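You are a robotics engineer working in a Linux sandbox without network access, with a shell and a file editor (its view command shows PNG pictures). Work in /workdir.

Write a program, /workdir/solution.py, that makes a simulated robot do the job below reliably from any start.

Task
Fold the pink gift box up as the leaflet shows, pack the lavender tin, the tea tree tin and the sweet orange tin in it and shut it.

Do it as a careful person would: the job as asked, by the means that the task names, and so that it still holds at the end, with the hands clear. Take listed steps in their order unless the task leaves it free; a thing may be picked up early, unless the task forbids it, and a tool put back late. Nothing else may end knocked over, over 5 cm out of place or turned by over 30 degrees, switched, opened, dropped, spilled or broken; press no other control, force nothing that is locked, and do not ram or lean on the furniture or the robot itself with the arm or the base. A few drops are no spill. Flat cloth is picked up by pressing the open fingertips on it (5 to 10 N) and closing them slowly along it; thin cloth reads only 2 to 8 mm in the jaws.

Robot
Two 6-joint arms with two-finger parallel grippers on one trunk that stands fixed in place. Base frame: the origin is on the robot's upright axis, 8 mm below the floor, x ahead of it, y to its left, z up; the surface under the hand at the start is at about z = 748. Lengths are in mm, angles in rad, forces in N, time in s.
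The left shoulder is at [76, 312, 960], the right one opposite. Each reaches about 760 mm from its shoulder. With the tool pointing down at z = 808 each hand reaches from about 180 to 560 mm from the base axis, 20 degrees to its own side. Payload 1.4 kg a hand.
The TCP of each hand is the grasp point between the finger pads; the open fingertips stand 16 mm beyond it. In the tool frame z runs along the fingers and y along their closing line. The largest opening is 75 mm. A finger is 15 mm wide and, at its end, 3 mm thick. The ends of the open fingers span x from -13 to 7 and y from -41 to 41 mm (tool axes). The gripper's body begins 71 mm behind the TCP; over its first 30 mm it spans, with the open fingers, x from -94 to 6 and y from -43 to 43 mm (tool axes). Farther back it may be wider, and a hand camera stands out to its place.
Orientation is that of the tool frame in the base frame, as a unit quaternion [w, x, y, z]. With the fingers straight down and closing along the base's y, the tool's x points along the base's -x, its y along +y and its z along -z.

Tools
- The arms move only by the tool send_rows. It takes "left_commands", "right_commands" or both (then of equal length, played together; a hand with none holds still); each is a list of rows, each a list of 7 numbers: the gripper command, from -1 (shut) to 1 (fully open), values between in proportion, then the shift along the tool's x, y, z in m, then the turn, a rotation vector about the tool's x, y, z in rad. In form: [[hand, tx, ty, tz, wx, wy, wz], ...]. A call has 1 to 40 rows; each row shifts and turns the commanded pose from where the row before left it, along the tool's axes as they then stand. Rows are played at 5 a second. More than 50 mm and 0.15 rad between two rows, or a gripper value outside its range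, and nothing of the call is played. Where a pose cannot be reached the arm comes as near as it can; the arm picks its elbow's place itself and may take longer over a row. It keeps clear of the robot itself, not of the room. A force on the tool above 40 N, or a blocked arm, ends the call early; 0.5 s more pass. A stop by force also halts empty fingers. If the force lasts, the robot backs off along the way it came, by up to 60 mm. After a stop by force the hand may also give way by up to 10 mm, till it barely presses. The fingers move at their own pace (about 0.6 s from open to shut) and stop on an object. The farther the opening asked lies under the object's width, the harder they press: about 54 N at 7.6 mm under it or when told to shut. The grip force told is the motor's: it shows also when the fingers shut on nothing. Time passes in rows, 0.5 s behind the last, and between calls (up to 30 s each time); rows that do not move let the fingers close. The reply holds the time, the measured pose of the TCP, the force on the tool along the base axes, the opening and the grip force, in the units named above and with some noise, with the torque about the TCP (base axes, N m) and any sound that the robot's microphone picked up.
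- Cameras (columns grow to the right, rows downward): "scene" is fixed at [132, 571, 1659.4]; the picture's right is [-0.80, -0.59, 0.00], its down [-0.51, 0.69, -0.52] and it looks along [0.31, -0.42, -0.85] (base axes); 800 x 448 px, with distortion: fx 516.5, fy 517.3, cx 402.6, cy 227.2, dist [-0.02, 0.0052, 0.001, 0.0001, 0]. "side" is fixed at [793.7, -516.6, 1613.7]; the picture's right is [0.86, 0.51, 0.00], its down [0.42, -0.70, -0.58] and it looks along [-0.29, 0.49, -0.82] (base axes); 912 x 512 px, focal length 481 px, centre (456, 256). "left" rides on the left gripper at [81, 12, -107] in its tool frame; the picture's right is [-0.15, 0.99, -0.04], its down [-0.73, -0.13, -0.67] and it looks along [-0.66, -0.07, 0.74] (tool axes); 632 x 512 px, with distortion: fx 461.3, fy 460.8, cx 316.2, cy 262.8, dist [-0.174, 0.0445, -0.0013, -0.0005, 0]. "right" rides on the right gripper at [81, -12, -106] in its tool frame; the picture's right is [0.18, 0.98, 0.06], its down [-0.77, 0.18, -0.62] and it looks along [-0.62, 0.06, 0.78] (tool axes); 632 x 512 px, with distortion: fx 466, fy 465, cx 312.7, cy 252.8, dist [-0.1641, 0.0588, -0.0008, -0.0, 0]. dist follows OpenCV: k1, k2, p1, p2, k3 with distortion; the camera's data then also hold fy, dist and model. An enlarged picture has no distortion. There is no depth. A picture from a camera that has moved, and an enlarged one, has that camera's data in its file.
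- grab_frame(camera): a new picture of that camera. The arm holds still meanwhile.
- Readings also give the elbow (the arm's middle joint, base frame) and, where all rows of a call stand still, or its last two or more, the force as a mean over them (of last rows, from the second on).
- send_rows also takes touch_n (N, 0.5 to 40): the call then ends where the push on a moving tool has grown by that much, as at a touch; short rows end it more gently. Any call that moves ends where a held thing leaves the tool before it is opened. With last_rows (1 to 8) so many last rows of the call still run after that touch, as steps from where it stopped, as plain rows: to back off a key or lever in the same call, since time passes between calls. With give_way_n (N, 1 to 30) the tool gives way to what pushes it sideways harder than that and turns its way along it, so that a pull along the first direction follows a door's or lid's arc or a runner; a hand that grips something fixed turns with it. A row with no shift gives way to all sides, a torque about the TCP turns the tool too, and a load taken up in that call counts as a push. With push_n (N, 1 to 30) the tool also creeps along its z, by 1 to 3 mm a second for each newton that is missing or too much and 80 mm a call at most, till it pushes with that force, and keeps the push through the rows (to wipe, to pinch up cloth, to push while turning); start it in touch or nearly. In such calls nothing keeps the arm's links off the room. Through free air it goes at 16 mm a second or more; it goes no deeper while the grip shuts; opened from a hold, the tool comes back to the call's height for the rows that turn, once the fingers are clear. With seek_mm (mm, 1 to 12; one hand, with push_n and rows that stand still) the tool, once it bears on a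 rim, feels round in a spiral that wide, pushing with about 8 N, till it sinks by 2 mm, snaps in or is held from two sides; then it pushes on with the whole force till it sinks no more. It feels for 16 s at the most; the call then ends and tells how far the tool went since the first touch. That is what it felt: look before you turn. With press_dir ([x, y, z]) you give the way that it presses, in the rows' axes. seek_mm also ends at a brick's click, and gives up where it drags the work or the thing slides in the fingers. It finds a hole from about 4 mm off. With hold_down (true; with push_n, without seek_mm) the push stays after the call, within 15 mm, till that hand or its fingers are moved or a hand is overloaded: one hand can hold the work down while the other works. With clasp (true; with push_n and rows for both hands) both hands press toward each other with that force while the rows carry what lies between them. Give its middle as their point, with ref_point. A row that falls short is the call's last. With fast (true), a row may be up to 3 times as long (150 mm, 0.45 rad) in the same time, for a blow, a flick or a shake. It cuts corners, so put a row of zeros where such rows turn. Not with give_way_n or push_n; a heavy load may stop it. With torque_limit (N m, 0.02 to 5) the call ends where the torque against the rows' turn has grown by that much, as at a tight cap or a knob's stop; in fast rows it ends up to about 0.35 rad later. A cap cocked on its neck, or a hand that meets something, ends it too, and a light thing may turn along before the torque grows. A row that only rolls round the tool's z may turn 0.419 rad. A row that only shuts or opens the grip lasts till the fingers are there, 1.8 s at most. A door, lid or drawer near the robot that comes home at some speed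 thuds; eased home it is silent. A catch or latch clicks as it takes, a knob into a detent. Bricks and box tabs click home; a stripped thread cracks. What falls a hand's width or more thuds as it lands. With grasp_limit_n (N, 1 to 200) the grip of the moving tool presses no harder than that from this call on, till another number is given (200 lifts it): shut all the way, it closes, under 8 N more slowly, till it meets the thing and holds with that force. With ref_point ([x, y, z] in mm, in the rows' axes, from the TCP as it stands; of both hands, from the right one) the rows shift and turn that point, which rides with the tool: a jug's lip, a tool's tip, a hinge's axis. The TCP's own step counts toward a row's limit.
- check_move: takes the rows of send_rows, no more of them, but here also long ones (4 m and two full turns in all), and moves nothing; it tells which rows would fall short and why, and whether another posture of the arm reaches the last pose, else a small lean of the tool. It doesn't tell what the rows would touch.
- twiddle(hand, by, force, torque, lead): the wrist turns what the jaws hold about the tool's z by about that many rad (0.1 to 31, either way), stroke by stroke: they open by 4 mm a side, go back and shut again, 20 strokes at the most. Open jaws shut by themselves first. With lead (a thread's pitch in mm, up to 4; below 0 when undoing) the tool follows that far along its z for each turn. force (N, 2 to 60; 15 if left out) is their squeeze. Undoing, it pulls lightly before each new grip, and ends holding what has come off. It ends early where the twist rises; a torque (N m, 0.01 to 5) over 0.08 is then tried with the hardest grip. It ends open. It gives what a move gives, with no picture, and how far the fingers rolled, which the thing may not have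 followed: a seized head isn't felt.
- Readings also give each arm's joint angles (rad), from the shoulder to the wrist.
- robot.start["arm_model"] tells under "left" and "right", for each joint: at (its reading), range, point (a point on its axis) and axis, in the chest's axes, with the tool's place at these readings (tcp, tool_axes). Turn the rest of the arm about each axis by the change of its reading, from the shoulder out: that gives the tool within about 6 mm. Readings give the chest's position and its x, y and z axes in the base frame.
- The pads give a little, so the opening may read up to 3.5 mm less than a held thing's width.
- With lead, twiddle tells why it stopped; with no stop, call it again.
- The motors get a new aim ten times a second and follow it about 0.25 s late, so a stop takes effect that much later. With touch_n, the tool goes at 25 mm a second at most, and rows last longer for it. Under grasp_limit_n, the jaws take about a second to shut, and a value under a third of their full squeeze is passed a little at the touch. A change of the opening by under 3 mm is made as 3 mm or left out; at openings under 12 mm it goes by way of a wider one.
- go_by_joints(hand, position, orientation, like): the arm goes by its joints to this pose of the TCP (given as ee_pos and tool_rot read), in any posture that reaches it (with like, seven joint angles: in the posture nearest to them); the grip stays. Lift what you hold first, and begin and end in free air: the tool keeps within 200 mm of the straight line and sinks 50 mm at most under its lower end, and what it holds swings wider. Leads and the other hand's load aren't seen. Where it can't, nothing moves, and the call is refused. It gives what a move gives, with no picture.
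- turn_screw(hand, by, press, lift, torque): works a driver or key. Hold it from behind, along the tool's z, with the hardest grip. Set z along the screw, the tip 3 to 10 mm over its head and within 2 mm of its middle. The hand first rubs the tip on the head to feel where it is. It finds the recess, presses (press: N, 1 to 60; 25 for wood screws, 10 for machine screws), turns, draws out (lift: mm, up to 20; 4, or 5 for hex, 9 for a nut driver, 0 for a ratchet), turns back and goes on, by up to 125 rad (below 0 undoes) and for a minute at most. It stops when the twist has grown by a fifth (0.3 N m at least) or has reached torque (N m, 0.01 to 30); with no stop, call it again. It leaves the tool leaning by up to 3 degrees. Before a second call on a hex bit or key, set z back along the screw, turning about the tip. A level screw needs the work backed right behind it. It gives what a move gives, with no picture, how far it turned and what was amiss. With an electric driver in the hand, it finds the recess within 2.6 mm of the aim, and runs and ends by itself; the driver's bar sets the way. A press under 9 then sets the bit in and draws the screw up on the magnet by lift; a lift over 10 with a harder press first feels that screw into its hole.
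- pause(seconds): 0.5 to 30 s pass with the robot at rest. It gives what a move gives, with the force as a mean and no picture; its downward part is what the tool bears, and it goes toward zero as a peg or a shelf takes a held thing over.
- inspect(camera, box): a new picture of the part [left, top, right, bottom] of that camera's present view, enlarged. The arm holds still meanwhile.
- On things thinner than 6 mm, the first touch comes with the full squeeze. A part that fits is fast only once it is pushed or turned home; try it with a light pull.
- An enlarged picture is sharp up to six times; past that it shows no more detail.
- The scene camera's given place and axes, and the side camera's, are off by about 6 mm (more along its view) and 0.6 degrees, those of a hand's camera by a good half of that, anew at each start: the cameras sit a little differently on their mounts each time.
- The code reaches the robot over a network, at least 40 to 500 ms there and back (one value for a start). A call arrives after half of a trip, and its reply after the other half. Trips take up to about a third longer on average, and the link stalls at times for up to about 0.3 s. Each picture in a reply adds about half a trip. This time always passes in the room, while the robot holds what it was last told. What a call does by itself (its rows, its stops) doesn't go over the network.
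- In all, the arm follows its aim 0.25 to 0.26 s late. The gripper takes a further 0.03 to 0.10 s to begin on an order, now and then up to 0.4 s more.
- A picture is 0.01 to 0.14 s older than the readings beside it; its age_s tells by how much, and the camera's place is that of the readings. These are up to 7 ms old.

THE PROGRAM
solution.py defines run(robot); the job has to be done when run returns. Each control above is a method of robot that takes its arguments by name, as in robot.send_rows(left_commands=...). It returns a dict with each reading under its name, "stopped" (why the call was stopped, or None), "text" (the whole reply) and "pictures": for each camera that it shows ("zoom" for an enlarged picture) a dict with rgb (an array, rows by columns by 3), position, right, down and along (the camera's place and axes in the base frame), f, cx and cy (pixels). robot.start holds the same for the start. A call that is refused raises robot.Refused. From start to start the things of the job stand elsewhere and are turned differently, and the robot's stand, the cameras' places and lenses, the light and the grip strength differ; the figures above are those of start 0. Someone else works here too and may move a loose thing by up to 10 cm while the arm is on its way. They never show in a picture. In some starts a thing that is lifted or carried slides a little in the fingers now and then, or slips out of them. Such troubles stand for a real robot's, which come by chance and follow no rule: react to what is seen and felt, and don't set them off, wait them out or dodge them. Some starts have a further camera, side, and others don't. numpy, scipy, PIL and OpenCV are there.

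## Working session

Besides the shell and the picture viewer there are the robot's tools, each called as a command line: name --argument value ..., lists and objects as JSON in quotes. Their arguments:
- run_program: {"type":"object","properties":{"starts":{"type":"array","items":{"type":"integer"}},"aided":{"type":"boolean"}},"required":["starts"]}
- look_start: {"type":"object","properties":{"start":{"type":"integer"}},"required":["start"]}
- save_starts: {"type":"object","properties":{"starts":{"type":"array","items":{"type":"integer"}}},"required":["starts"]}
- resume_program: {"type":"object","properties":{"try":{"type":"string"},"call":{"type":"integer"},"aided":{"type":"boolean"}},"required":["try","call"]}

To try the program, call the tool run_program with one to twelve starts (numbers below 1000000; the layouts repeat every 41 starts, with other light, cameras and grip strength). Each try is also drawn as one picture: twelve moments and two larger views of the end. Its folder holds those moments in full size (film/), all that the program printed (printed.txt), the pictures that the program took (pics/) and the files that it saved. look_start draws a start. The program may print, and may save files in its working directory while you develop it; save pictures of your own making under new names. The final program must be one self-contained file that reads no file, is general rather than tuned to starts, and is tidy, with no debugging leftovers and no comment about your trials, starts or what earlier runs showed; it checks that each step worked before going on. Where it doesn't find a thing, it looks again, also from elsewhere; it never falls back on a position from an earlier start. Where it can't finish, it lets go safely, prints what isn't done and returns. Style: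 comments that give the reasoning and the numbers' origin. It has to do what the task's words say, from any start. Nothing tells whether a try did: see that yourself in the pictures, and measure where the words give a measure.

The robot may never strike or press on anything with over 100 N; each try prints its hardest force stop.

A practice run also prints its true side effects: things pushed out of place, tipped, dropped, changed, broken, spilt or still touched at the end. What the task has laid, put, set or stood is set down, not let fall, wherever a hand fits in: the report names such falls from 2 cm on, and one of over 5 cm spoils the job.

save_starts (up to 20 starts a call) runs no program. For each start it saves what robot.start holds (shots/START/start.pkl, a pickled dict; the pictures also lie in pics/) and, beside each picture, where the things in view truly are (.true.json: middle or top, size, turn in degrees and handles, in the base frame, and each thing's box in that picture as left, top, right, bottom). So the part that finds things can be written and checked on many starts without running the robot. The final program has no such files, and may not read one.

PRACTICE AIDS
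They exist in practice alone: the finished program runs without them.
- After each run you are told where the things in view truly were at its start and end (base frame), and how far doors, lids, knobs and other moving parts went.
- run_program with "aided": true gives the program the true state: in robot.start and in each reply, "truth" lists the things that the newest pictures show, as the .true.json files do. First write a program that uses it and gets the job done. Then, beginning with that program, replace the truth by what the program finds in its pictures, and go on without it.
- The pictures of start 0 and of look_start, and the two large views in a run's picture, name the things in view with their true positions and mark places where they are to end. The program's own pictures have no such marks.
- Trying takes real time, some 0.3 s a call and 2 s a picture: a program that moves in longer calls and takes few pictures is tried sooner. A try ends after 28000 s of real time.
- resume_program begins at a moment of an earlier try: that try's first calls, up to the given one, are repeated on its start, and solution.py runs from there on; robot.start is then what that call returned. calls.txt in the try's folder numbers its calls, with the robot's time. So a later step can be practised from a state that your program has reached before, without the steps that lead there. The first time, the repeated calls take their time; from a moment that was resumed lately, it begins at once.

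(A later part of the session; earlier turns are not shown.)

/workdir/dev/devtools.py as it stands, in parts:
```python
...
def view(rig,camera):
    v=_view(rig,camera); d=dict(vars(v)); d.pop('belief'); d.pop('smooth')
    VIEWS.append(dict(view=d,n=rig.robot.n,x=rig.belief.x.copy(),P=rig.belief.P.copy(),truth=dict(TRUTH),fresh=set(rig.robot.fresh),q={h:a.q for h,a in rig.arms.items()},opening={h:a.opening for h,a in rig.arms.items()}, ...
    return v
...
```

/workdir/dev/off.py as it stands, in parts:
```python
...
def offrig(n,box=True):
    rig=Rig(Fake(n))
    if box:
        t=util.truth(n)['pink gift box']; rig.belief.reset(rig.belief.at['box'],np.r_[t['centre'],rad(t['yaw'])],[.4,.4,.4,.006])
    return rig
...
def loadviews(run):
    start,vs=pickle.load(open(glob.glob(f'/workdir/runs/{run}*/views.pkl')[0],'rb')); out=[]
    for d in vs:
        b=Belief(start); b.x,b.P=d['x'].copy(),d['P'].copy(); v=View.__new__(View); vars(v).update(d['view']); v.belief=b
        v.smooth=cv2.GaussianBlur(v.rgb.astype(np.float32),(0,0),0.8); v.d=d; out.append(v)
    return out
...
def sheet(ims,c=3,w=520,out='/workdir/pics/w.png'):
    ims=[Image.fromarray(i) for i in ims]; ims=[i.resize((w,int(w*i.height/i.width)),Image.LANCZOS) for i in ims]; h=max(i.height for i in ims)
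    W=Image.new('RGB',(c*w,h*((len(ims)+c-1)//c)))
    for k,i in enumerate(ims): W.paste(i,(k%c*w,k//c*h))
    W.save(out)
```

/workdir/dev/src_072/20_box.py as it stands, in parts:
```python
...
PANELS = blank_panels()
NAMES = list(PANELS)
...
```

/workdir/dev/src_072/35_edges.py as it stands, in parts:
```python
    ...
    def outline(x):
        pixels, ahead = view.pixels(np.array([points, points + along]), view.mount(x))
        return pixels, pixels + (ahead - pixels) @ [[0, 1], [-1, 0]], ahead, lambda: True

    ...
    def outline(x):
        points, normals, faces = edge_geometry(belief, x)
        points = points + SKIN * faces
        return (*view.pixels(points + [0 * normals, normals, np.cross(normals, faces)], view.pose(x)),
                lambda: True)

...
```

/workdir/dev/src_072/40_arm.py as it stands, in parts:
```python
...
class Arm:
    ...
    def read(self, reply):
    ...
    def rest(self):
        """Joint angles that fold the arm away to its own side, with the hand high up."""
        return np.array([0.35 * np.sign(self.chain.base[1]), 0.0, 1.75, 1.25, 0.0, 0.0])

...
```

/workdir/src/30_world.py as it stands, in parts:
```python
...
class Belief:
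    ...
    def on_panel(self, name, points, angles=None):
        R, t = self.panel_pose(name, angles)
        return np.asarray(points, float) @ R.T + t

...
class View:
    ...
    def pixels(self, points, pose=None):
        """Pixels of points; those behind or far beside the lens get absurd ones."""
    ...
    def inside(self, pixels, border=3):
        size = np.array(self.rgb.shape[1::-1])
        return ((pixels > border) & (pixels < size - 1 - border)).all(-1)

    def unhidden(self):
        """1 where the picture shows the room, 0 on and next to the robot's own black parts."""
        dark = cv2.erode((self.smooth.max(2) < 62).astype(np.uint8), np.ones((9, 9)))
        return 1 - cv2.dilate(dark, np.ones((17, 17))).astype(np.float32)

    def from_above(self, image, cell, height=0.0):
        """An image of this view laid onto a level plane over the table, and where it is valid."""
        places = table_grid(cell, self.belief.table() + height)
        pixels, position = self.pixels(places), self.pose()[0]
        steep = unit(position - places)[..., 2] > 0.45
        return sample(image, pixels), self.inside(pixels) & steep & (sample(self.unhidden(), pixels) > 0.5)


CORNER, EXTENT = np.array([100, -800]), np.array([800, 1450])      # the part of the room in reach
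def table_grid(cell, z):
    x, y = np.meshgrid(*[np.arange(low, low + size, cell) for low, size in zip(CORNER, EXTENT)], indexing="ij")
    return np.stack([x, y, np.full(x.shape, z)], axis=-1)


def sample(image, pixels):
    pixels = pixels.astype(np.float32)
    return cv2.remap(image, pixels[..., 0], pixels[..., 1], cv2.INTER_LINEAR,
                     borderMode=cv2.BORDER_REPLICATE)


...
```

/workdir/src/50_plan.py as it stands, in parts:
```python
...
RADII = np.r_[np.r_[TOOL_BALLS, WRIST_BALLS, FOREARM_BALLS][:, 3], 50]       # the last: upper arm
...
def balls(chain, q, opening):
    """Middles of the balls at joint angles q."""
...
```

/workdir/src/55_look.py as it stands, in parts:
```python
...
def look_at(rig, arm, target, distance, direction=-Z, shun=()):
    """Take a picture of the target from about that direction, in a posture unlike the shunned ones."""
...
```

View /workdir/pics/w.png

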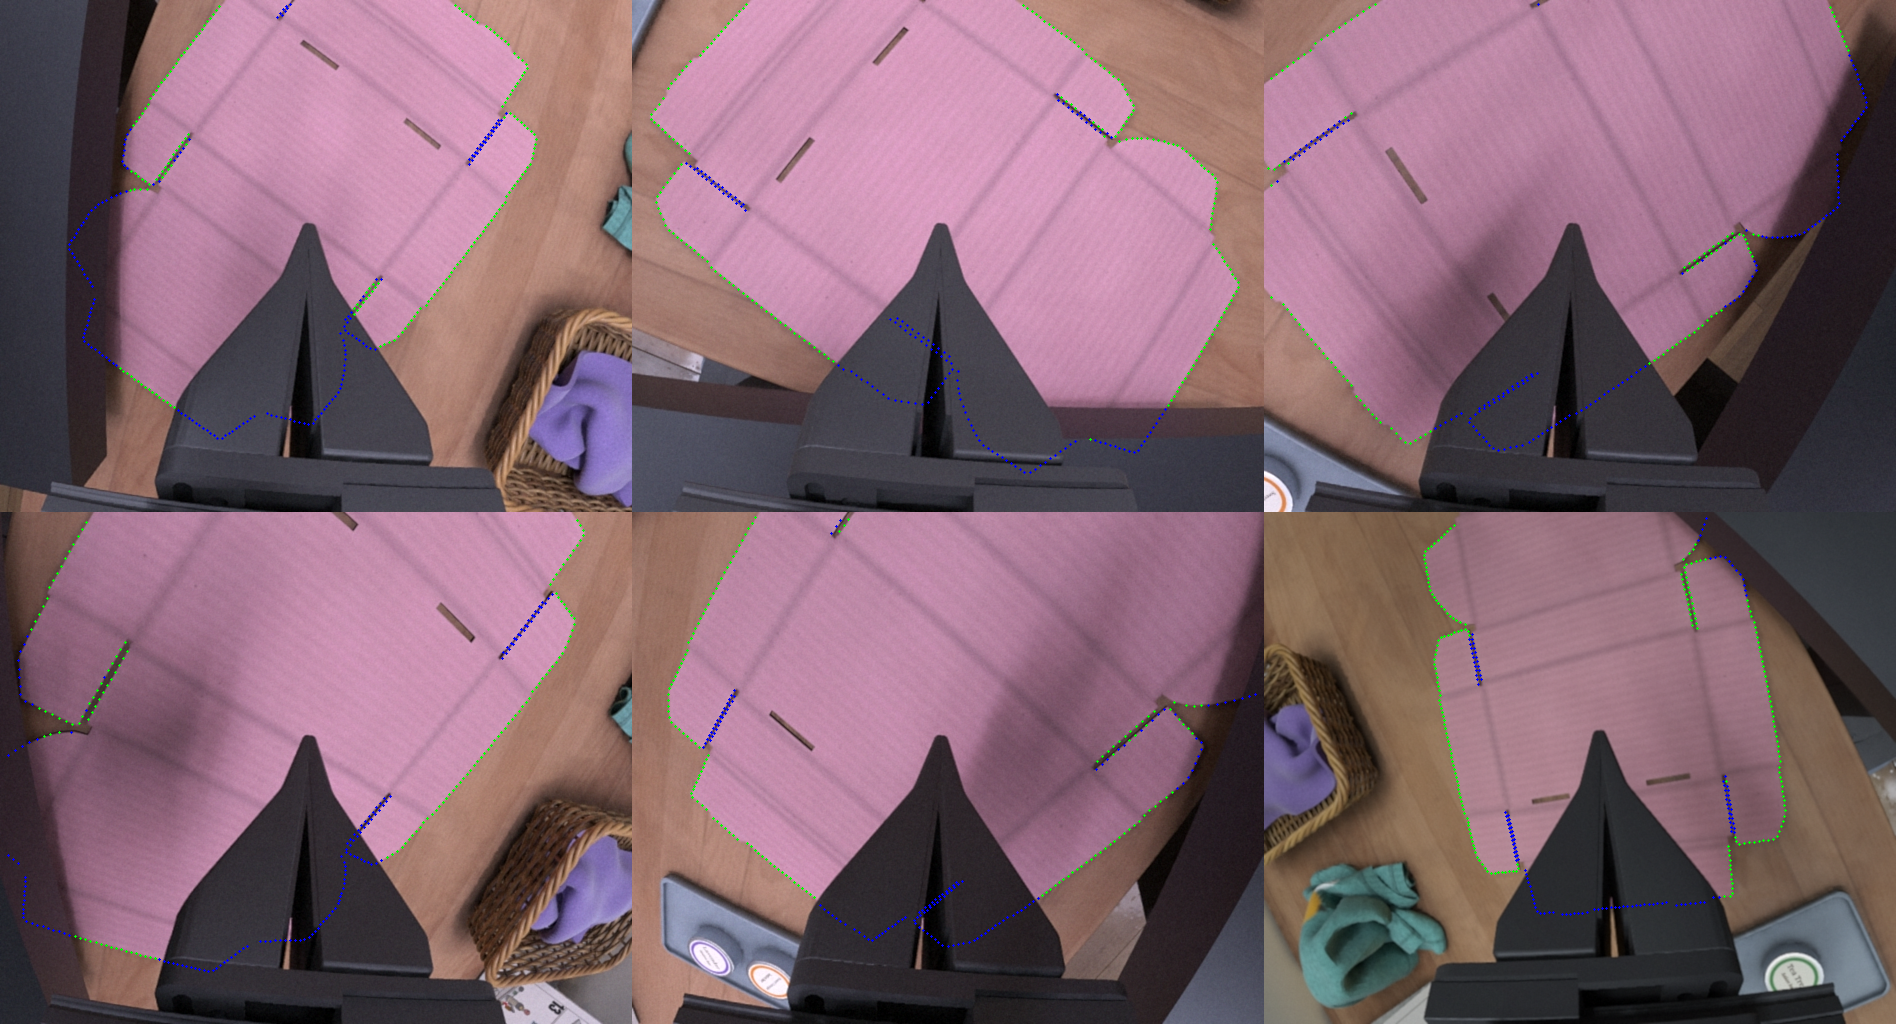

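run_program --starts '[0,2,4,12,17,18]' --aided true

```text
start 0: the program ran to its end; ended at 122 s after 67 calls; force stops 0; side effects: none; picture: runs/075_start0/film.png
truly, at the start (base frame, mm): pink gift box middle [417.0, -132.0, 750.0], turned -137.0 degrees; lavender tin middle [503.0, 106.0, 762.0], turned -173.0 degrees; pink gift box inside top [418.0, -133.0, 751.0], turned -137.0 degrees; tea tree tin middle [528.0, 195.0, 762.0], turned -112.0 degrees; sweet orange tin middle [489.0, 283.0, 762.0], turned -107.0 degrees; pink gift box right front ear middle [269.0, -150.0, 750.0], turned to -0.0 degrees (shut 90.0, open 0.0); pink gift box front wall middle [358.0, -69.0, 750.0], turned to -0.0 degrees (shut 90.0, open 0.0); pink gift box wall top middle [340.0, -49.0, 750.0], turned to -0.0 degrees (shut 90.0, open 0.0); pink gift box right side middle [328.0, -214.0, 750.0], turned to 0.0 degrees (shut 90.0, open 0.0); pink gift box inner wall middle [321.0, -30.0, 750.0], turned to -0.0 degrees (shut 90.0, open 0.0); pink gift box right back ear middle [387.0, -276.0, 750.0], turned to 0.0 degrees (shut 90.0, open 0.0); pink gift box back wall middle [475.0, -195.0, 750.0], turned to -0.0 degrees (shut 90.0, open 0.0); pink gift box left front ear middle [445.0, 14.0, 750.0], turned to -0.0 degrees (shut 90.0, open 0.0); pink gift box left side middle [505.0, -50.0, 750.0], turned to 0.0 degrees (shut 90.0, open 0.0); pink gift box left back ear middle [563.0, -112.0, 750.0], turned to 0.0 degrees (shut 90.0, open 0.0); pink gift box right lid wing middle [452.0, -330.0, 750.0], turned to 0.0 degrees (shut 90.0, open 0.0)
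truly, at the end (base frame, mm): pink gift box middle [417.0, -132.0, 750.0], turned -137.0 degrees; lavender tin middle [503.0, 106.0, 762.0], turned -173.0 degrees; pink gift box inside top [418.0, -133.0, 751.0], turned -137.0 degrees; tea tree tin middle [528.0, 195.0, 762.0], turned -112.0 degrees; sweet orange tin middle [489.0, 283.0, 762.0], turned -107.0 degrees; pink gift box right back ear middle [387.0, -276.0, 750.0], turned to 0.0 degrees (shut 90.0, open 0.0); pink gift box right lid wing middle [452.0, -330.0, 750.0], turned to 0.0 degrees (shut 90.0, open 0.0); pink gift box right side middle [328.0, -214.0, 750.0], turned to 0.0 degrees (shut 90.0, open 0.0); tin tray middle [515.0, 210.0, 754.0], turned -174.0 degrees; pink gift box right front ear middle [269.0, -150.0, 750.0], turned to -0.0 degrees (shut 90.0, open 0.0); pink gift box back wall middle [475.0, -195.0, 750.0], turned to -0.0 degrees (shut 90.0, open 0.0); pink gift box lid middle [530.0, -254.0, 750.0], turned to -0.0 degrees (shut 90.0, open 0.0); pink gift box lid flap middle [582.0, -309.0, 750.0], turned to 0.0 degrees (shut 90.0, open 0.0); pink gift box front wall middle [358.0, -69.0, 750.0], turned to -0.0 degrees (shut 90.0, open 0.0); pink gift box wall top middle [340.0, -49.0, 750.0], turned to -0.0 degrees (shut 90.0, open 0.0); pink gift box inner wall middle [321.0, -30.0, 750.0], turned to -0.0 degrees (shut 90.0, open 0.0)
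truly, parts that move: pink gift box right front ear turns from 90 (shut) to 0 (open) degrees: -0 at the start, -0 to -0 on the way, -0 at the end; pink gift box front wall turns from 90 (shut) to 0 (open) degrees: -0 at the start, -0 to -0 on the way, -0 at the end; pink gift box wall top turns from 90 (shut) to 0 (open) degrees: -0 at the start, -0 to -0 on the way, -0 at the end; pink gift box right side turns from 90 (shut) to 0 (open) degrees: 0 at the start, 0 to 0 on the way, 0 at the end; pink gift box inner wall turns from 90 (shut) to 0 (open) degrees: -0 at the start, -0 to -0 on the way, -0 at the end; pink gift box right back ear turns from 90 (shut) to 0 (open) degrees: 0 at the start, 0 to 0 on the way, 0 at the end; pink gift box back wall turns from 90 (shut) to 0 (open) degrees: -0 at the start, -0 to -0 on the way, -0 at the end; pink gift box left front ear turns from 90 (shut) to 0 (open) degrees: -0 at the start, -0 to -0 on the way, -0 at the end

start 2: the program ran to its end; ended at 112 s after 65 calls; force stops 0; side effects: none; picture: runs/075_start2/film.png
truly, at the start (base frame, mm): pink gift box middle [484.0, -207.0, 747.0], turned 144.0 degrees; lavender tin middle [386.0, 86.0, 759.0], turned 57.0 degrees; pink gift box inside top [483.0, -208.0, 748.0], turned 144.0 degrees; tea tree tin middle [460.0, 128.0, 759.0], turned -132.0 degrees; sweet orange tin middle [509.0, 187.0, 759.0], turned -95.0 degrees; pink gift box right back ear middle [337.0, -204.0, 747.0], turned to 0.0 degrees (shut 90.0, open 0.0); pink gift box right side middle [387.0, -135.0, 747.0], turned to 0.0 degrees (shut 90.0, open 0.0); pink gift box right lid wing middle [296.0, -278.0, 747.0], turned to 0.0 degrees (shut 90.0, open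 0.0); pink gift box right front ear middle [439.0, -65.0, 747.0], turned to -0.0 degrees (shut 90.0, open 0.0); pink gift box back wall middle [434.0, -276.0, 747.0], turned to -0.0 degrees (shut 90.0, open 0.0); pink gift box lid middle [386.0, -341.0, 747.0], turned to -0.0 degrees (shut 90.0, open 0.0); pink gift box front wall middle [535.0, -138.0, 747.0], turned to -0.0 degrees (shut 90.0, open 0.0); pink gift box lid flap middle [341.0, -402.0, 747.0], turned to 0.0 degrees (shut 90.0, open 0.0); pink gift box wall top middle [551.0, -115.0, 747.0], turned to -0.0 degrees (shut 90.0, open 0.0); pink gift box inner wall middle [567.0, -94.0, 747.0], turned to -0.0 degrees (shut 90.0, open 0.0); tin tray middle [441.0, 146.0, 751.0], turned 125.0 degrees
truly, at the end (base frame, mm): pink gift box middle [484.0, -207.0, 747.0], turned 144.0 degrees; lavender tin middle [386.0, 86.0, 759.0], turned 57.0 degrees; pink gift box inside top [483.0, -208.0, 748.0], turned 144.0 degrees; tea tree tin middle [460.0, 128.0, 759.0], turned -132.0 degrees; sweet orange tin middle [509.0, 187.0, 759.0], turned -95.0 degrees; pink gift box lid flap middle [341.0, -402.0, 747.0], turned to 0.0 degrees (shut 90.0, open 0.0); pink gift box lid middle [386.0, -341.0, 747.0], turned to -0.0 degrees (shut 90.0, open 0.0); pink gift box right lid wing middle [296.0, -278.0, 747.0], turned to 0.0 degrees (shut 90.0, open 0.0); pink gift box left lid wing middle [473.0, -408.0, 747.0], turned to 0.0 degrees (shut 90.0, open 0.0); pink gift box back wall middle [434.0, -276.0, 747.0], turned to -0.0 degrees (shut 90.0, open 0.0); pink gift box right back ear middle [337.0, -204.0, 747.0], turned to 0.0 degrees (shut 90.0, open 0.0); tin tray middle [441.0, 146.0, 751.0], turned 125.0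 degrees; pink gift box left back ear middle [531.0, -347.0, 747.0], turned to 0.0 degrees (shut 90.0, open 0.0); pink gift box right side middle [387.0, -135.0, 747.0], turned to 0.0 degrees (shut 90.0, open 0.0); pink gift box left side middle [582.0, -278.0, 747.0], turned to 0.0 degrees (shut 90.0, open 0.0); pink gift box front wall middle [535.0, -138.0, 747.0], turned to -0.0 degrees (shut 90.0, open 0.0)
truly, parts that move: pink gift box right back ear turns from 90 (shut) to 0 (open) degrees: 0 at the start, 0 to 0 on the way, 0 at the end; pink gift box right side turns from 90 (shut) to 0 (open) degrees: 0 at the start, 0 to 0 on the way, 0 at the end; pink gift box right lid wing turns from 90 (shut) to 0 (open) degrees: 0 at the start, 0 to 0 on the way, 0 at the end; pink gift box right front ear turns from 90 (shut) to 0 (open) degrees: -0 at the start, -0 to -0 on the way, -0 at the end; pink gift box back wall turns from 90 (shut) to 0 (open) degrees: -0 at the start, -0 to -0 on the way, -0 at the end; pink gift box lid turns from 90 (shut) to 0 (open) degrees: -0 at the start, -0 to -0 on the way, -0 at the end; pink gift box front wall turns from 90 (shut) to 0 (open) degrees: -0 at the start, -0 to -0 on the way, -0 at the end; pink gift box lid flap turns from 90 (shut) to 0 (open) degrees: 0 at the start, 0 to 0 on the way, 0 at the end

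start 4: the program ran to its end; ended at 143 s after 65 calls; force stops 0; side effects: none; picture: runs/075_start4/film.png
truly, at the start (base frame, mm): pink gift box middle [441.0, 113.0, 746.0], turned -155.0 degrees; lavender tin middle [506.0, 437.0, 758.0], turned -20.0 degrees; pink gift box inside top [442.0, 112.0, 747.0], turned -155.0 degrees; tea tree tin middle [351.0, 356.0, 758.0], turned -77.0 degrees; sweet orange tin middle [410.0, 424.0, 758.0], turned -13.0 degrees; pink gift box right side middle [332.0, 61.0, 746.0], turned to 0.0 degrees (shut 90.0, open 0.0); pink gift box right front ear middle [295.0, 140.0, 746.0], turned to -0.0 degrees (shut 90.0, open 0.0); tin tray middle [417.0, 399.0, 750.0], turned -63.0 degrees; pink gift box right back ear middle [369.0, -15.0, 746.0], turned to 0.0 degrees (shut 90.0, open 0.0); pink gift box inner wall middle [381.0, 240.0, 746.0], turned to -0.0 degrees (shut 90.0, open 0.0); pink gift box wall top middle [392.0, 215.0, 746.0], turned to -0.0 degrees (shut 90.0, open 0.0); pink gift box right lid wing middle [415.0, -86.0, 746.0], turned to 0.0 degrees (shut 90.0, open 0.0); pink gift box front wall middle [404.0, 191.0, 746.0], turned to -0.0 degrees (shut 90.0, open 0.0); pink gift box back wall middle [478.0, 36.0, 746.0], turned to -0.0 degrees (shut 90.0, open 0.0); pink gift box left front ear middle [512.0, 244.0, 746.0], turned to -0.0 degrees (shut 90.0, open 0.0); pink gift box lid middle [513.0, -37.0, 746.0], turned to -0.0 degrees (shut 90.0, open 0.0)
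truly, at the end (base frame, mm): pink gift box middle [441.0, 113.0, 746.0], turned -155.0 degrees; lavender tin middle [506.0, 437.0, 758.0], turned -20.0 degrees; pink gift box inside top [442.0, 112.0, 747.0], turned -155.0 degrees; tea tree tin middle [351.0, 356.0, 758.0], turned -77.0 degrees; sweet orange tin middle [410.0, 424.0, 758.0], turned -13.0 degrees; pink gift box inner wall middle [381.0, 240.0, 746.0], turned to -0.0 degrees (shut 90.0, open 0.0); pink gift box wall top middle [392.0, 215.0, 746.0], turned to -0.0 degrees (shut 90.0, open 0.0); tin tray middle [417.0, 399.0, 750.0], turned -63.0 degrees; pink gift box front wall middle [404.0, 191.0, 746.0], turned to -0.0 degrees (shut 90.0, open 0.0); pink gift box left front ear middle [512.0, 244.0, 746.0], turned to -0.0 degrees (shut 90.0, open 0.0); pink gift box right front ear middle [295.0, 140.0, 746.0], turned to -0.0 degrees (shut 90.0, open 0.0); pink gift box left side middle [550.0, 165.0, 746.0], turned to 0.0 degrees (shut 90.0, open 0.0); pink gift box right side middle [332.0, 61.0, 746.0], turned to 0.0 degrees (shut 90.0, open 0.0); pink gift box back wall middle [478.0, 36.0, 746.0], turned to -0.0 degrees (shut 90.0, open 0.0); pink gift box left back ear middle [586.0, 88.0, 746.0], turned to 0.0 degrees (shut 90.0, open 0.0); pink gift box right lid wing middle [415.0, -86.0, 746.0], turned to 0.0 degrees (shut 90.0, open 0.0)
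truly, parts that move: pink gift box right side turns from 90 (shut) to 0 (open) degrees: 0 at the start, 0 to 0 on the way, 0 at the end; pink gift box right front ear turns from 90 (shut) to 0 (open) degrees: -0 at the start, -0 to -0 on the way, -0 at the end; pink gift box right back ear turns from 90 (shut) to 0 (open) degrees: 0 at the start, 0 to 0 on the way, 0 at the end; pink gift box inner wall turns from 90 (shut) to 0 (open) degrees: -0 at the start, -0 to -0 on the way, -0 at the end; pink gift box wall top turns from 90 (shut) to 0 (open) degrees: -0 at the start, -0 to -0 on the way, -0 at the end; pink gift box right lid wing turns from 90 (shut) to 0 (open) degrees: 0 at the start, 0 to 0 on the way, 0 at the end; pink gift box front wall turns from 90 (shut) to 0 (open) degrees: -0 at the start, -0 to -0 on the way, -0 at the end; pink gift box back wall turns from 90 (shut) to 0 (open) degrees: -0 at the start, -0 to -0 on the way, -0 at the end

start 12: the program ran to its end; ended at 106 s after 61 calls; force stops 0; side effects: none; picture: runs/075_start12/film.png
truly, at the start (base frame, mm): pink gift box middle [459.0, -233.0, 751.0], turned 139.0 degrees; lavender tin middle [624.0, 131.0, 763.0], turned -148.0 degrees; pink gift box inside top [458.0, -234.0, 753.0], turned 139.0 degrees; tea tree tin middle [581.0, 211.0, 763.0], turned -50.0 degrees; sweet orange tin middle [628.0, 29.0, 763.0], turned 45.0 degrees; pink gift box right back ear middle [312.0, -219.0, 751.0], turned to 0.0 degrees (shut 90.0, open 0.0); pink gift box right side middle [368.0, -154.0, 751.0], turned to 0.0 degrees (shut 90.0, open 0.0); pink gift box right lid wing middle [266.0, -289.0, 751.0], turned to 0.0 degrees (shut 90.0, open 0.0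); pink gift box back wall middle [403.0, -298.0, 751.0], turned to -0.0 degrees (shut 90.0, open 0.0); pink gift box right front ear middle [425.0, -88.0, 751.0], turned to -0.0 degrees (shut 90.0, open 0.0); pink gift box lid middle [351.0, -359.0, 751.0], turned to -0.0 degrees (shut 90.0, open 0.0); pink gift box front wall middle [515.0, -168.0, 751.0], turned to -0.0 degrees (shut 90.0, open 0.0); pink gift box wall top middle [533.0, -147.0, 751.0], turned to -0.0 degrees (shut 90.0, open 0.0); pink gift box lid flap middle [301.0, -416.0, 751.0], turned to 0.0 degrees (shut 90.0, open 0.0); pink gift box inner wall middle [550.0, -127.0, 751.0], turned to -0.0 degrees (shut 90.0, open 0.0); pink gift box left back ear middle [495.0, -376.0, 751.0], turned to 0.0 degrees (shut 90.0, open 0.0)
truly, at the end (base frame, mm): pink gift box middle [459.0, -233.0, 751.0], turned 139.0 degrees; lavender tin middle [624.0, 131.0, 763.0], turned -148.0 degrees; pink gift box inside top [458.0, -234.0, 753.0], turned 139.0 degrees; tea tree tin middle [581.0, 211.0, 763.0], turned -50.0 degrees; sweet orange tin middle [628.0, 29.0, 763.0], turned 45.0 degrees; pink gift box lid flap middle [301.0, -416.0, 751.0], turned to 0.0 degrees (shut 90.0, open 0.0); pink gift box lid middle [351.0, -359.0, 751.0], turned to -0.0 degrees (shut 90.0, open 0.0); pink gift box right lid wing middle [266.0, -289.0, 751.0], turned to 0.0 degrees (shut 90.0, open 0.0); pink gift box left lid wing middle [432.0, -432.0, 751.0], turned to 0.0 degrees (shut 90.0, open 0.0); pink gift box back wall middle [403.0, -298.0, 751.0], turned to -0.0 degrees (shut 90.0, open 0.0); pink gift box right back ear middle [312.0, -219.0, 751.0], turned to 0.0 degrees (shut 90.0, open 0.0); pink gift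 box left back ear middle [495.0, -376.0, 751.0], turned to 0.0 degrees (shut 90.0, open 0.0); pink gift box right side middle [368.0, -154.0, 751.0], turned to 0.0 degrees (shut 90.0, open 0.0); pink gift box left side middle [551.0, -311.0, 751.0], turned to 0.0 degrees (shut 90.0, open 0.0); tin tray middle [620.0, 116.0, 755.0], turned 14.0 degrees; pink gift box front wall middle [515.0, -168.0, 751.0], turned to -0.0 degrees (shut 90.0, open 0.0)
truly, parts that move: pink gift box right back ear turns from 90 (shut) to 0 (open) degrees: 0 at the start, 0 to 0 on the way, 0 at the end; pink gift box right side turns from 90 (shut) to 0 (open) degrees: 0 at the start, 0 to 0 on the way, 0 at the end; pink gift box right lid wing turns from 90 (shut) to 0 (open) degrees: 0 at the start, 0 to 0 on the way, 0 at the end; pink gift box back wall turns from 90 (shut) to 0 (open) degrees: -0 at the start, -0 to -0 on the way, -0 at the end; pink gift box right front ear turns from 90 (shut) to 0 (open) degrees: -0 at the start, -0 to -0 on the way, -0 at the end; pink gift box lid turns from 90 (shut) to 0 (open) degrees: -0 at the start, -0 to -0 on the way, -0 at the end; pink gift box front wall turns from 90 (shut) to 0 (open) degrees: -0 at the start, -0 to -0 on the way, -0 at the end; pink gift box wall top turns from 90 (shut) to 0 (open) degrees: -0 at the start, -0 to -0 on the way, -0 at the end

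start 17: the program ran to its end; ended at 21 s after 11 calls; force stops 0; side effects: none; picture: runs/075_start17/film.png
truly, at the start (base frame, mm): pink gift box middle [326.0, -320.0, 746.0], turned 171.0 degrees; lavender tin middle [373.0, 65.0, 758.0], turned 163.0 degrees; pink gift box inside top [325.0, -321.0, 748.0], turned 171.0 degrees; tea tree tin middle [367.0, 0.0, 758.0], turned -166.0 degrees; sweet orange tin middle [325.0, -93.0, 758.0], turned 43.0 degrees; tin tray middle [357.0, 8.0, 750.0], turned -14.0 degrees; pink gift box back wall middle [312.0, -404.0, 746.0], turned to -0.0 degrees (shut 90.0, open 0.0); pink gift box right side middle [207.0, -300.0, 746.0], turned to 0.0 degrees (shut 90.0, open 0.0); pink gift box right back ear middle [193.0, -384.0, 746.0], turned to 0.0 degrees (shut 90.0, open 0.0); pink gift box front wall middle [340.0, -235.0, 746.0], turned to -0.0 degrees (shut 90.0, open 0.0); pink gift box right front ear middle [221.0, -214.0, 746.0], turned to -0.0 degrees (shut 90.0, open 0.0); pink gift box wall top middle [344.0, -208.0, 746.0], turned to -0.0 degrees (shut 90.0, open 0.0); pink gift box lid middle [299.0, -484.0, 746.0], turned to -0.0 degrees (shut 90.0, open 0.0); pink gift box left side middle [445.0, -339.0, 746.0], turned to 0.0 degrees (shut 90.0, open 0.0); pink gift box inner wall middle [348.0, -182.0, 746.0], turned to -0.0 degrees (shut 90.0, open 0.0); pink gift box right lid wing middle [190.0, -469.0, 746.0], turned to 0.0 degrees (shut 90.0, open 0.0)
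truly, at the end (base frame, mm): pink gift box middle [326.0, -320.0, 746.0], turned 171.0 degrees; lavender tin middle [373.0, 65.0, 758.0], turned 163.0 degrees; pink gift box inside top [325.0, -321.0, 748.0], turned 171.0 degrees; tea tree tin middle [367.0, 0.0, 758.0], turned -166.0 degrees; sweet orange tin middle [325.0, -93.0, 758.0], turned 43.0 degrees; pink gift box back wall middle [312.0, -404.0, 746.0], turned to -0.0 degrees (shut 90.0, open 0.0); pink gift box right side middle [207.0, -300.0, 746.0], turned to 0.0 degrees (shut 90.0, open 0.0); pink gift box front wall middle [340.0, -235.0, 746.0], turned to -0.0 degrees (shut 90.0, open 0.0); pink gift box right back ear middle [193.0, -384.0, 746.0], turned to 0.0 degrees (shut 90.0, open 0.0); pink gift box wall top middle [344.0, -208.0, 746.0], turned to -0.0 degrees (shut 90.0, open 0.0); pink gift box lid middle [299.0, -484.0, 746.0], turned to -0.0 degrees (shut 90.0, open 0.0); pink gift box left side middle [445.0, -339.0, 746.0], turned to 0.0 degrees (shut 90.0, open 0.0); pink gift box right front ear middle [221.0, -214.0, 746.0], turned to -0.0 degrees (shut 90.0, open 0.0); pink gift box left back ear middle [431.0, -423.0, 746.0], turned to 0.0 degrees (shut 90.0, open 0.0); pink gift box inner wall middle [348.0, -182.0, 746.0], turned to -0.0 degrees (shut 90.0, open 0.0); pink gift box right lid wing middle [190.0, -469.0, 746.0], turned to 0.0 degrees (shut 90.0, open 0.0)
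truly, parts that move: pink gift box back wall turns from 90 (shut) to 0 (open) degrees: -0 at the start, -0 to -0 on the way, -0 at the end; pink gift box right side turns from 90 (shut) to 0 (open) degrees: 0 at the start, 0 to 0 on the way, 0 at the end; pink gift box right back ear turns from 90 (shut) to 0 (open) degrees: 0 at the start, 0 to 0 on the way, 0 at the end; pink gift box front wall turns from 90 (shut) to 0 (open) degrees: -0 at the start, -0 to -0 on the way, -0 at the end; pink gift box right front ear turns from 90 (shut) to 0 (open) degrees: -0 at the start, -0 to -0 on the way, -0 at the end; pink gift box wall top turns from 90 (shut) to 0 (open) degrees: -0 at the start, -0 to -0 on the way, -0 at the end; pink gift box lid turns from 90 (shut) to 0 (open) degrees: -0 at the start, -0 to -0 on the way, -0 at the end; pink gift box left side turns from 90 (shut) to 0 (open) degrees: 0 at the start, 0 to 0 on the way, 0 at the end

start 18: the program ran to its end; ended at 117 s after 63 calls; force stops 0; side effects: none; picture: runs/075_start18/film.png
truly, at the start (base frame, mm): pink gift box middle [495.0, -85.0, 742.0], turned -155.0 degrees; lavender tin middle [440.0, 213.0, 754.0], turned -11.0 degrees; pink gift box inside top [496.0, -87.0, 743.0], turned -155.0 degrees; tea tree tin middle [414.0, 400.0, 754.0], turned -140.0 degrees; sweet orange tin middle [423.0, 280.0, 754.0], turned -51.0 degrees; tin tray middle [436.0, 301.0, 746.0], turned -164.0 degrees; pink gift box right front ear middle [349.0, -56.0, 742.0], turned to -0.0 degrees (shut 90.0, open 0.0); pink gift box right side middle [385.0, -136.0, 742.0], turned to 0.0 degrees (shut 90.0, open 0.0); pink gift box wall top middle [448.0, 18.0, 742.0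], turned to -0.0 degrees (shut 90.0, open 0.0); pink gift box front wall middle [459.0, -7.0, 742.0], turned to -0.0 degrees (shut 90.0, open 0.0); pink gift box inner wall middle [436.0, 42.0, 742.0], turned to -0.0 degrees (shut 90.0, open 0.0); pink gift box right back ear middle [421.0, -213.0, 742.0], turned to 0.0 degrees (shut 90.0, open 0.0); box leaflet middle [684.0, 363.0, 873.0], turned -94.0 degrees; pink gift box back wall middle [531.0, -163.0, 742.0], turned to -0.0 degrees (shut 90.0, open 0.0); pink gift box right lid wing middle [466.0, -284.0, 742.0], turned to 0.0 degrees (shut 90.0, open 0.0); pink gift box left front ear middle [568.0, 45.0, 742.0], turned to -0.0 degrees (shut 90.0, open 0.0)
truly, at the end (base frame, mm): pink gift box middle [495.0, -85.0, 742.0], turned -155.0 degrees; lavender tin middle [440.0, 213.0, 754.0], turned -11.0 degrees; pink gift box inside top [496.0, -87.0, 743.0], turned -155.0 degrees; tea tree tin middle [414.0, 400.0, 754.0], turned -140.0 degrees; sweet orange tin middle [423.0, 280.0, 754.0], turned -51.0 degrees; tin tray middle [436.0, 301.0, 746.0], turned -164.0 degrees; pink gift box right lid wing middle [466.0, -284.0, 742.0], turned to 0.0 degrees (shut 90.0, open 0.0); pink gift box right back ear middle [421.0, -213.0, 742.0], turned to 0.0 degrees (shut 90.0, open 0.0); box leaflet middle [684.0, 363.0, 873.0], turned -94.0 degrees; pink gift box right side middle [385.0, -136.0, 742.0], turned to 0.0 degrees (shut 90.0, open 0.0); pink gift box inner wall middle [436.0, 42.0, 742.0], turned to -0.0 degrees (shut 90.0, open 0.0); pink gift box wall top middle [448.0, 18.0, 742.0], turned to -0.0 degrees (shut 90.0, open 0.0); pink gift box lid middle [565.0, -236.0, 742.0], turned to -0.0 degrees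 (shut 90.0, open 0.0); pink gift box left front ear middle [568.0, 45.0, 742.0], turned to -0.0 degrees (shut 90.0, open 0.0); pink gift box lid flap middle [596.0, -305.0, 742.0], turned to 0.0 degrees (shut 90.0, open 0.0); pink gift box front wall middle [459.0, -7.0, 742.0], turned to -0.0 degrees (shut 90.0, open 0.0)
truly, parts that move: pink gift box right front ear turns from 90 (shut) to 0 (open) degrees: -0 at the start, -0 to -0 on the way, -0 at the end; pink gift box right side turns from 90 (shut) to 0 (open) degrees: 0 at the start, 0 to 0 on the way, 0 at the end; pink gift box wall top turns from 90 (shut) to 0 (open) degrees: -0 at the start, -0 to -0 on the way, -0 at the end; pink gift box front wall turns from 90 (shut) to 0 (open) degrees: -0 at the start, -0 to -0 on the way, -0 at the end; pink gift box inner wall turns from 90 (shut) to 0 (open) degrees: -0 at the start, -0 to -0 on the way, -0 at the end; pink gift box right back ear turns from 90 (shut) to 0 (open) degrees: 0 at the start, 0 to 0 on the way, 0 at the end; pink gift box back wall turns from 90 (shut) to 0 (open) degrees: -0 at the start, -0 to -0 on the way, -0 at the end; pink gift box right lid wing turns from 90 (shut) to 0 (open) degrees: 0 at the start, 0 to 0 on the way, 0 at the end
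```

```bash
cd /workdir && for d in $(ls -d runs/* | tail -6); do echo $d; grep -v "^fingers True\|swing_to" $d/log.txt | awk '/^(right|left)/{printf "%s ", $2; next} {print}' | cut -c1-150; done
```

```text
runs/075_start0
find scene (np.float32(0.89822674), array([ 415. , -135. ,    3.9]))
[-3.7  3.3 -3.5  6.3]
199 200 164 173 162 234 219 185 145 131 [-6.9 -1.4 -0.9  6.3]
67 122s == end box=[417, -132, 750],223,t0
runs/075_start12
find scene (np.float32(0.91927856), array([ 443. , -261. ,    2.4]))
[-16.6   7.    3.   -0. ]
266 209 187 200 157 203 191 168 167 178 [ 2.2  3.2 -1.   0. ]
61 105s == end box=[459, -233, 751],139,t0
runs/075_start17
find scene (np.float32(0.9070336), array([ 331., -331.,    3.]))
[ 4.1 -0.3 -1.4  0. ]
230 g_to(rig, arm, q[np.argmax(worth(room) - 25 * price)])
    ~~~~~~~~^^^^^^^^^^^^^^^^^^^^^^^^^^^^^^^^^^^^^^^^^^^^^^^^^^
    rig.travel(arm, arm.swing(stop))
    ~~~~~~~~~~^^^^^^^^^^^^^^^^^^^^^^
  File "solution.py", line 748, in travel
    self.move(arm, goals, np.zeros(3))
    ~~~~~~~~~^^^^^^^^^^^^^^^^^^^^^^^^^
  File "solution.py", line 744, in move
    self.play({arm: arm.steps(goals, forces, grips)}, **options)
    ~~~~~~~~~^^^^^^^^^^^^^^^^^^^^^^^^^^^^^^^^^^^^^^^^^^^^^^^^^^^
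  File "solution.py", line 1639, in play
    try: _play(rig,moves,**kw)
         ~~~~~^^^^^^^^^^^^^^^^
  File "solution.py", line 723, in play
    raise Failed(verdict)
<run_path>.Failed: right hand would fall short: row 27, 28, 29, 30, 31, 32, 33 (row 27: the arm would meet the robot's body; short by 3.0 mm and 0.07 

11 19s == end box=[326, -320, 746],171,t0
runs/075_start18
find scene (np.float32(0.8897865), array([ 485. , -114. ,    3.6]))
[-2.2  9.8  4.4  6.3]
288 234 218 221 213 235 215 163 46 172 [-5.4  3.2  1.6  6.3]
63 116s == end box=[495, -85, 742],205,t0
runs/075_start2
find scene (np.float32(0.8948554), array([ 478. , -212. ,    2.5]))
[ 2.2 -0.4 -3.1 -0. ]
311 262 213 175 201 252 240 192 201 185 [ 1.6 -0.8 -2.4 -0. ]
65 111s == end box=[484, -207, 747],144,t0
runs/075_start4
find scene (np.float32(0.91330916), array([422. , 103. ,   3.6]))
[-3.9 -8.3  0.5  6.3]
237 247 179 176 206 284 228 303 168 175 [ 2.9 -4.3 -2.9  6.3]
65 142s == end box=[441, 113, 746],205,t0
```

```bash
cd /workdir && cat > /tmp/a.py <<'EOF'
exec(open('/workdir/dev/off.py').read())
vs=loadviews('075_start17'); rig=offrig(17); b=rig.belief; b.x,b.P=vs[-1].belief.x,vs[-1].belief.P
arm=rig.right; arm.goal=vs[-1].d['q']['right']; rig.left.goal=rig.left.rest(); arm.grip=0
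def swing_to(rig,arm,q): print(np.degrees(arm.goal),np.degrees(q)); print(np.c_[balls(arm.chain,q,0),RADII].round()[[0,3,5,6,8,9,12,13,18,19,20]])
def rise(*a): pass
rig.view=lambda c:0
look_at(rig,arm,b.on_panel('floor',30*Y),330,shun=[arm.goal])
print(arm.chain.base)
EOF
python3 /tmp/a.py; ls runs/075_start17/film
```

```text
[-38.02 -19.07 121.69  71.21 -26.15  98.38] [ 40.06 -32.6  156.14  45.27  41.34 -99.24]
[[ 257. -297.  939.   14.]
 [ 189. -240.  983.   32.]
 [ 158. -215. 1026.   35.]
 [ 253. -310. 1072.   24.]
 [ 246. -250.  989.   14.]
 [ 203. -296.  984.   14.]
 [ 207. -207.  937.   14.]
 [ 164. -253.  931.   14.]
 [ 211. -173. 1041.   48.]
 [ 187. -193. 1073.   28.]
 [ 149. -226. 1095.   51.]]
[  60.1 -299.9  960. ]
00_0s.png
01_0s.png
02_8s.png
03_8s.png
04_8s.png
05_11s.png
06_11s.png
07_19s.png
08_19s.png
09_19s.png
10_21s.png
11_21s.png
```

View /workdir/start0/pics/000_side.png

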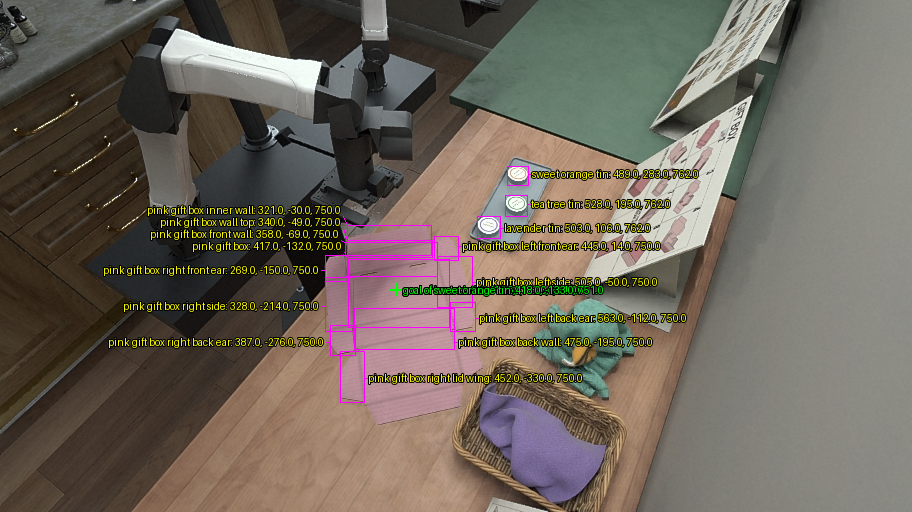

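```bash
cd /workdir && cat > /tmp/a.py <<'EOF'
exec(open('/workdir/dev/off.py').read())
CELL=5
def chroma(rgb):
    log=np.log(rgb+12.0); return log[...,[0,2]]-log[...,1:2]
def bare(view,blank,ring,ref):
    c=chroma(view.smooth); L=np.log(view.smooth.mean(2)+12)
    rough=cv2.blur(np.abs(L-cv2.GaussianBlur(L,(0,0),2.5)),(9,9))
    d=np.linalg.norm(c-ref,axis=2)
    return d,rough
ims=[]
for run in ['074','075_start0','075_start2','075_start4','075_start12','075_start18']:
    vs=loadviews(run); b=vs[-1].belief
    for v in vs: v.belief=b
    G=table_grid(CELL,0); blank=np.zeros(G.shape[:2],np.uint8)
    for n in NAMES:
        cv2.fillPoly(blank,[np.round((b.on_panel(n,np.c_[PANELS[n].outline,0*PANELS[n].outline[:,0]])[:,1::-1]-CORNER[::-1])/CELL).astype(np.int32)],1)
    dist=cv2.distanceTransform(1-blank,cv2.DIST_L2,3)*CELL; ring=(dist>8)&(dist<40)
    refs={}
    for cam in ('scene','left','right'):
        cs=[]
        for v in vs:
            if v.camera==cam: c,ok=v.from_above(chroma(v.smooth),CELL); cs.append(c[ok&ring])
        refs[cam]=np.median(np.concatenate(cs),axis=0)
    D=[];Rr=[];OK=[];RGB=[]
    for v in vs:
        d,r=bare(v,blank,ring,refs[v.camera]); a,ok=v.from_above(np.dstack([d,r]),CELL); D.append(a[...,0]);Rr.append(a[...,1]);OK.append(ok);RGB.append(v.from_above(v.smooth,CELL)[0])
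    D,Rr,OK,RGB=map(np.array,(D,Rr,OK,RGB))
    mean=(RGB*OK[...,None]).sum(0)/np.maximum(OK.sum(0),1)[...,None]
    free=(D<0.09)&(Rr<0.02)&OK
    share=free.sum(0)/np.maximum(OK.sum(0),1)
    I=np.dstack([share*255,np.minimum(free.sum(0),3)*80,(OK.sum(0)==0)*120+blank*255]).clip(0,255)
    ims+=[mean.astype(np.uint8)[::-1,::-1],I.astype(np.uint8)[::-1,::-1]]
    print(run,np.percentile(D[OK&ring],[50,80,90]),np.percentile(Rr[OK&ring],[50,80,90])*10)
sheet(ims,4,480)
EOF
python3 /tmp/a.py
```

```text
074 [0.02 0.04 0.15] [0.08 0.14 0.24]
075_start0 [0.02 0.04 0.07] [0.08 0.14 0.25]
075_start2 [0.03 0.1  0.36] [0.09 0.22 0.58]
075_start4 [0.03 0.06 0.08] [0.07 0.13 0.2 ]
075_start12 [0.03 0.06 0.09] [0.08 0.13 0.19]
075_start18 [0.03 0.06 0.29] [0.09 0.2  0.41]
```

View /workdir/pics/w.png

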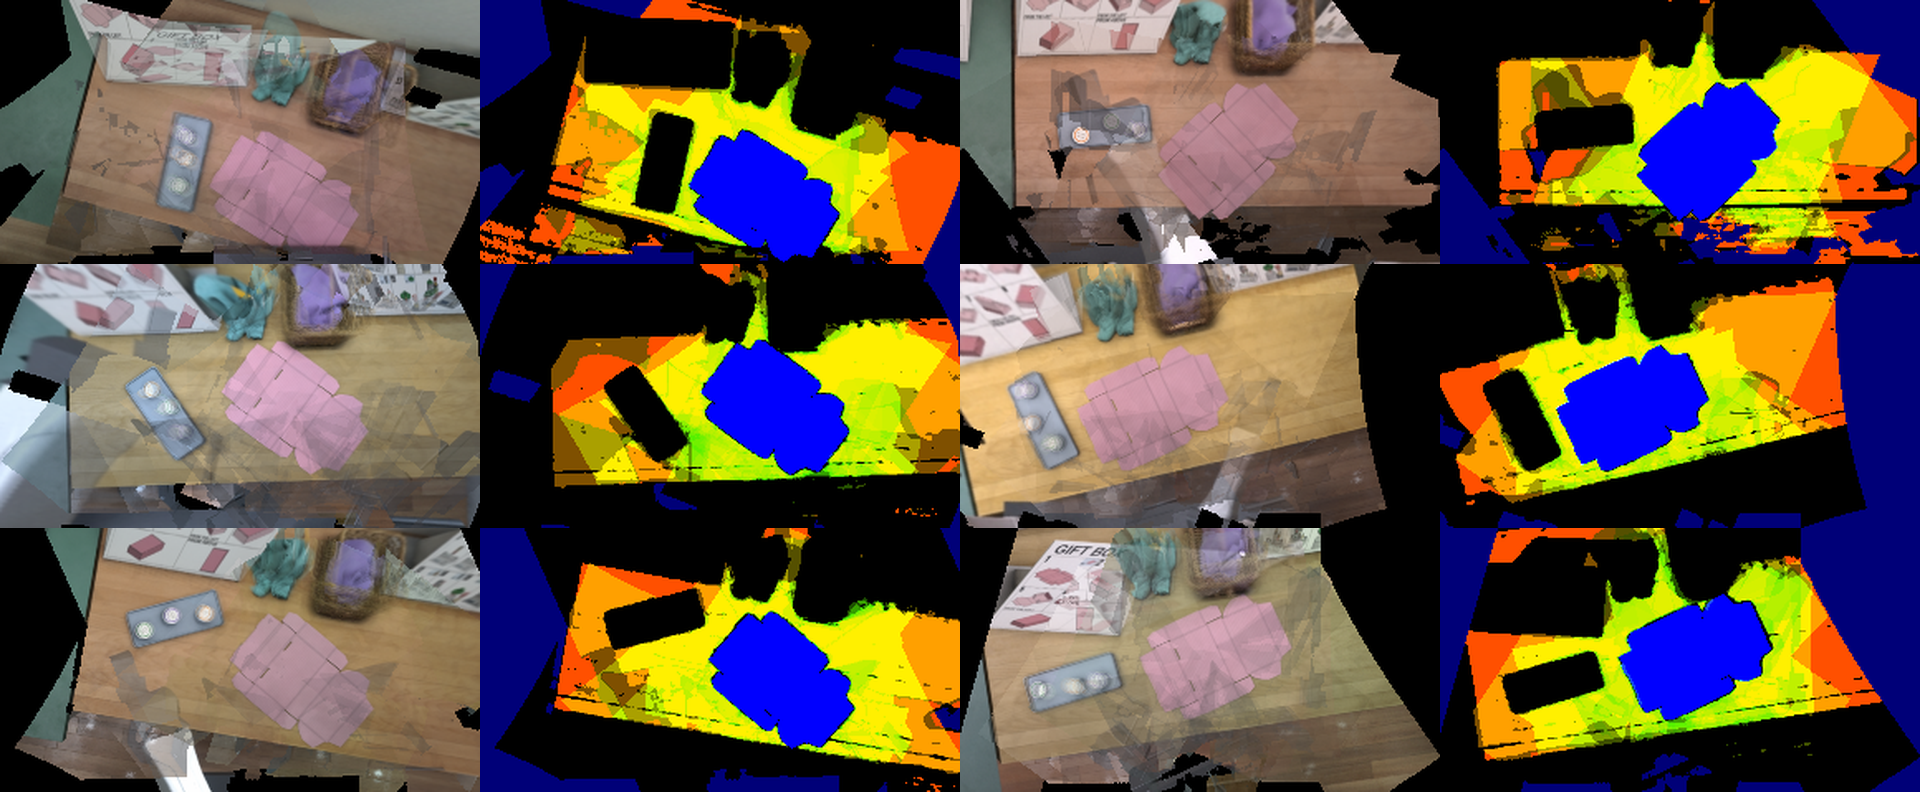

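```bash
cd /workdir && cat > /tmp/a.py <<'EOF'
exec(open('/workdir/dev/off.py').read())
ims=[]
for run in ['074','075_start2','075_start4','075_start12']:
    vs=loadviews(run); b=vs[-1].belief; T=vs[-1].d['truth']; row=[]
    for v in vs[::-1]:
        v.belief=b
        for n in ('lavender tin','tea tree tin','sweet orange tin'):
            c=np.array(T[n]['centre'],float)+[0,0,8.5]; u=v.pixels(c)
            if v.inside(u,30) and v.unhidden()[int(u[1]),int(u[0])]>0:
                g=np.stack(list(np.meshgrid(np.arange(-50,50,.5),np.arange(-50,50,.5),indexing='ij'))+[np.zeros((200,200))],-1)+c
                row.append(sample(v.rgb,v.pixels(g)))
    ims+=(row[:6]+row[-2:]+[row[0]*0]*8)[:8]
sheet(ims,8,200)
EOF
python3 /tmp/a.py
```

```text
(no output)
```

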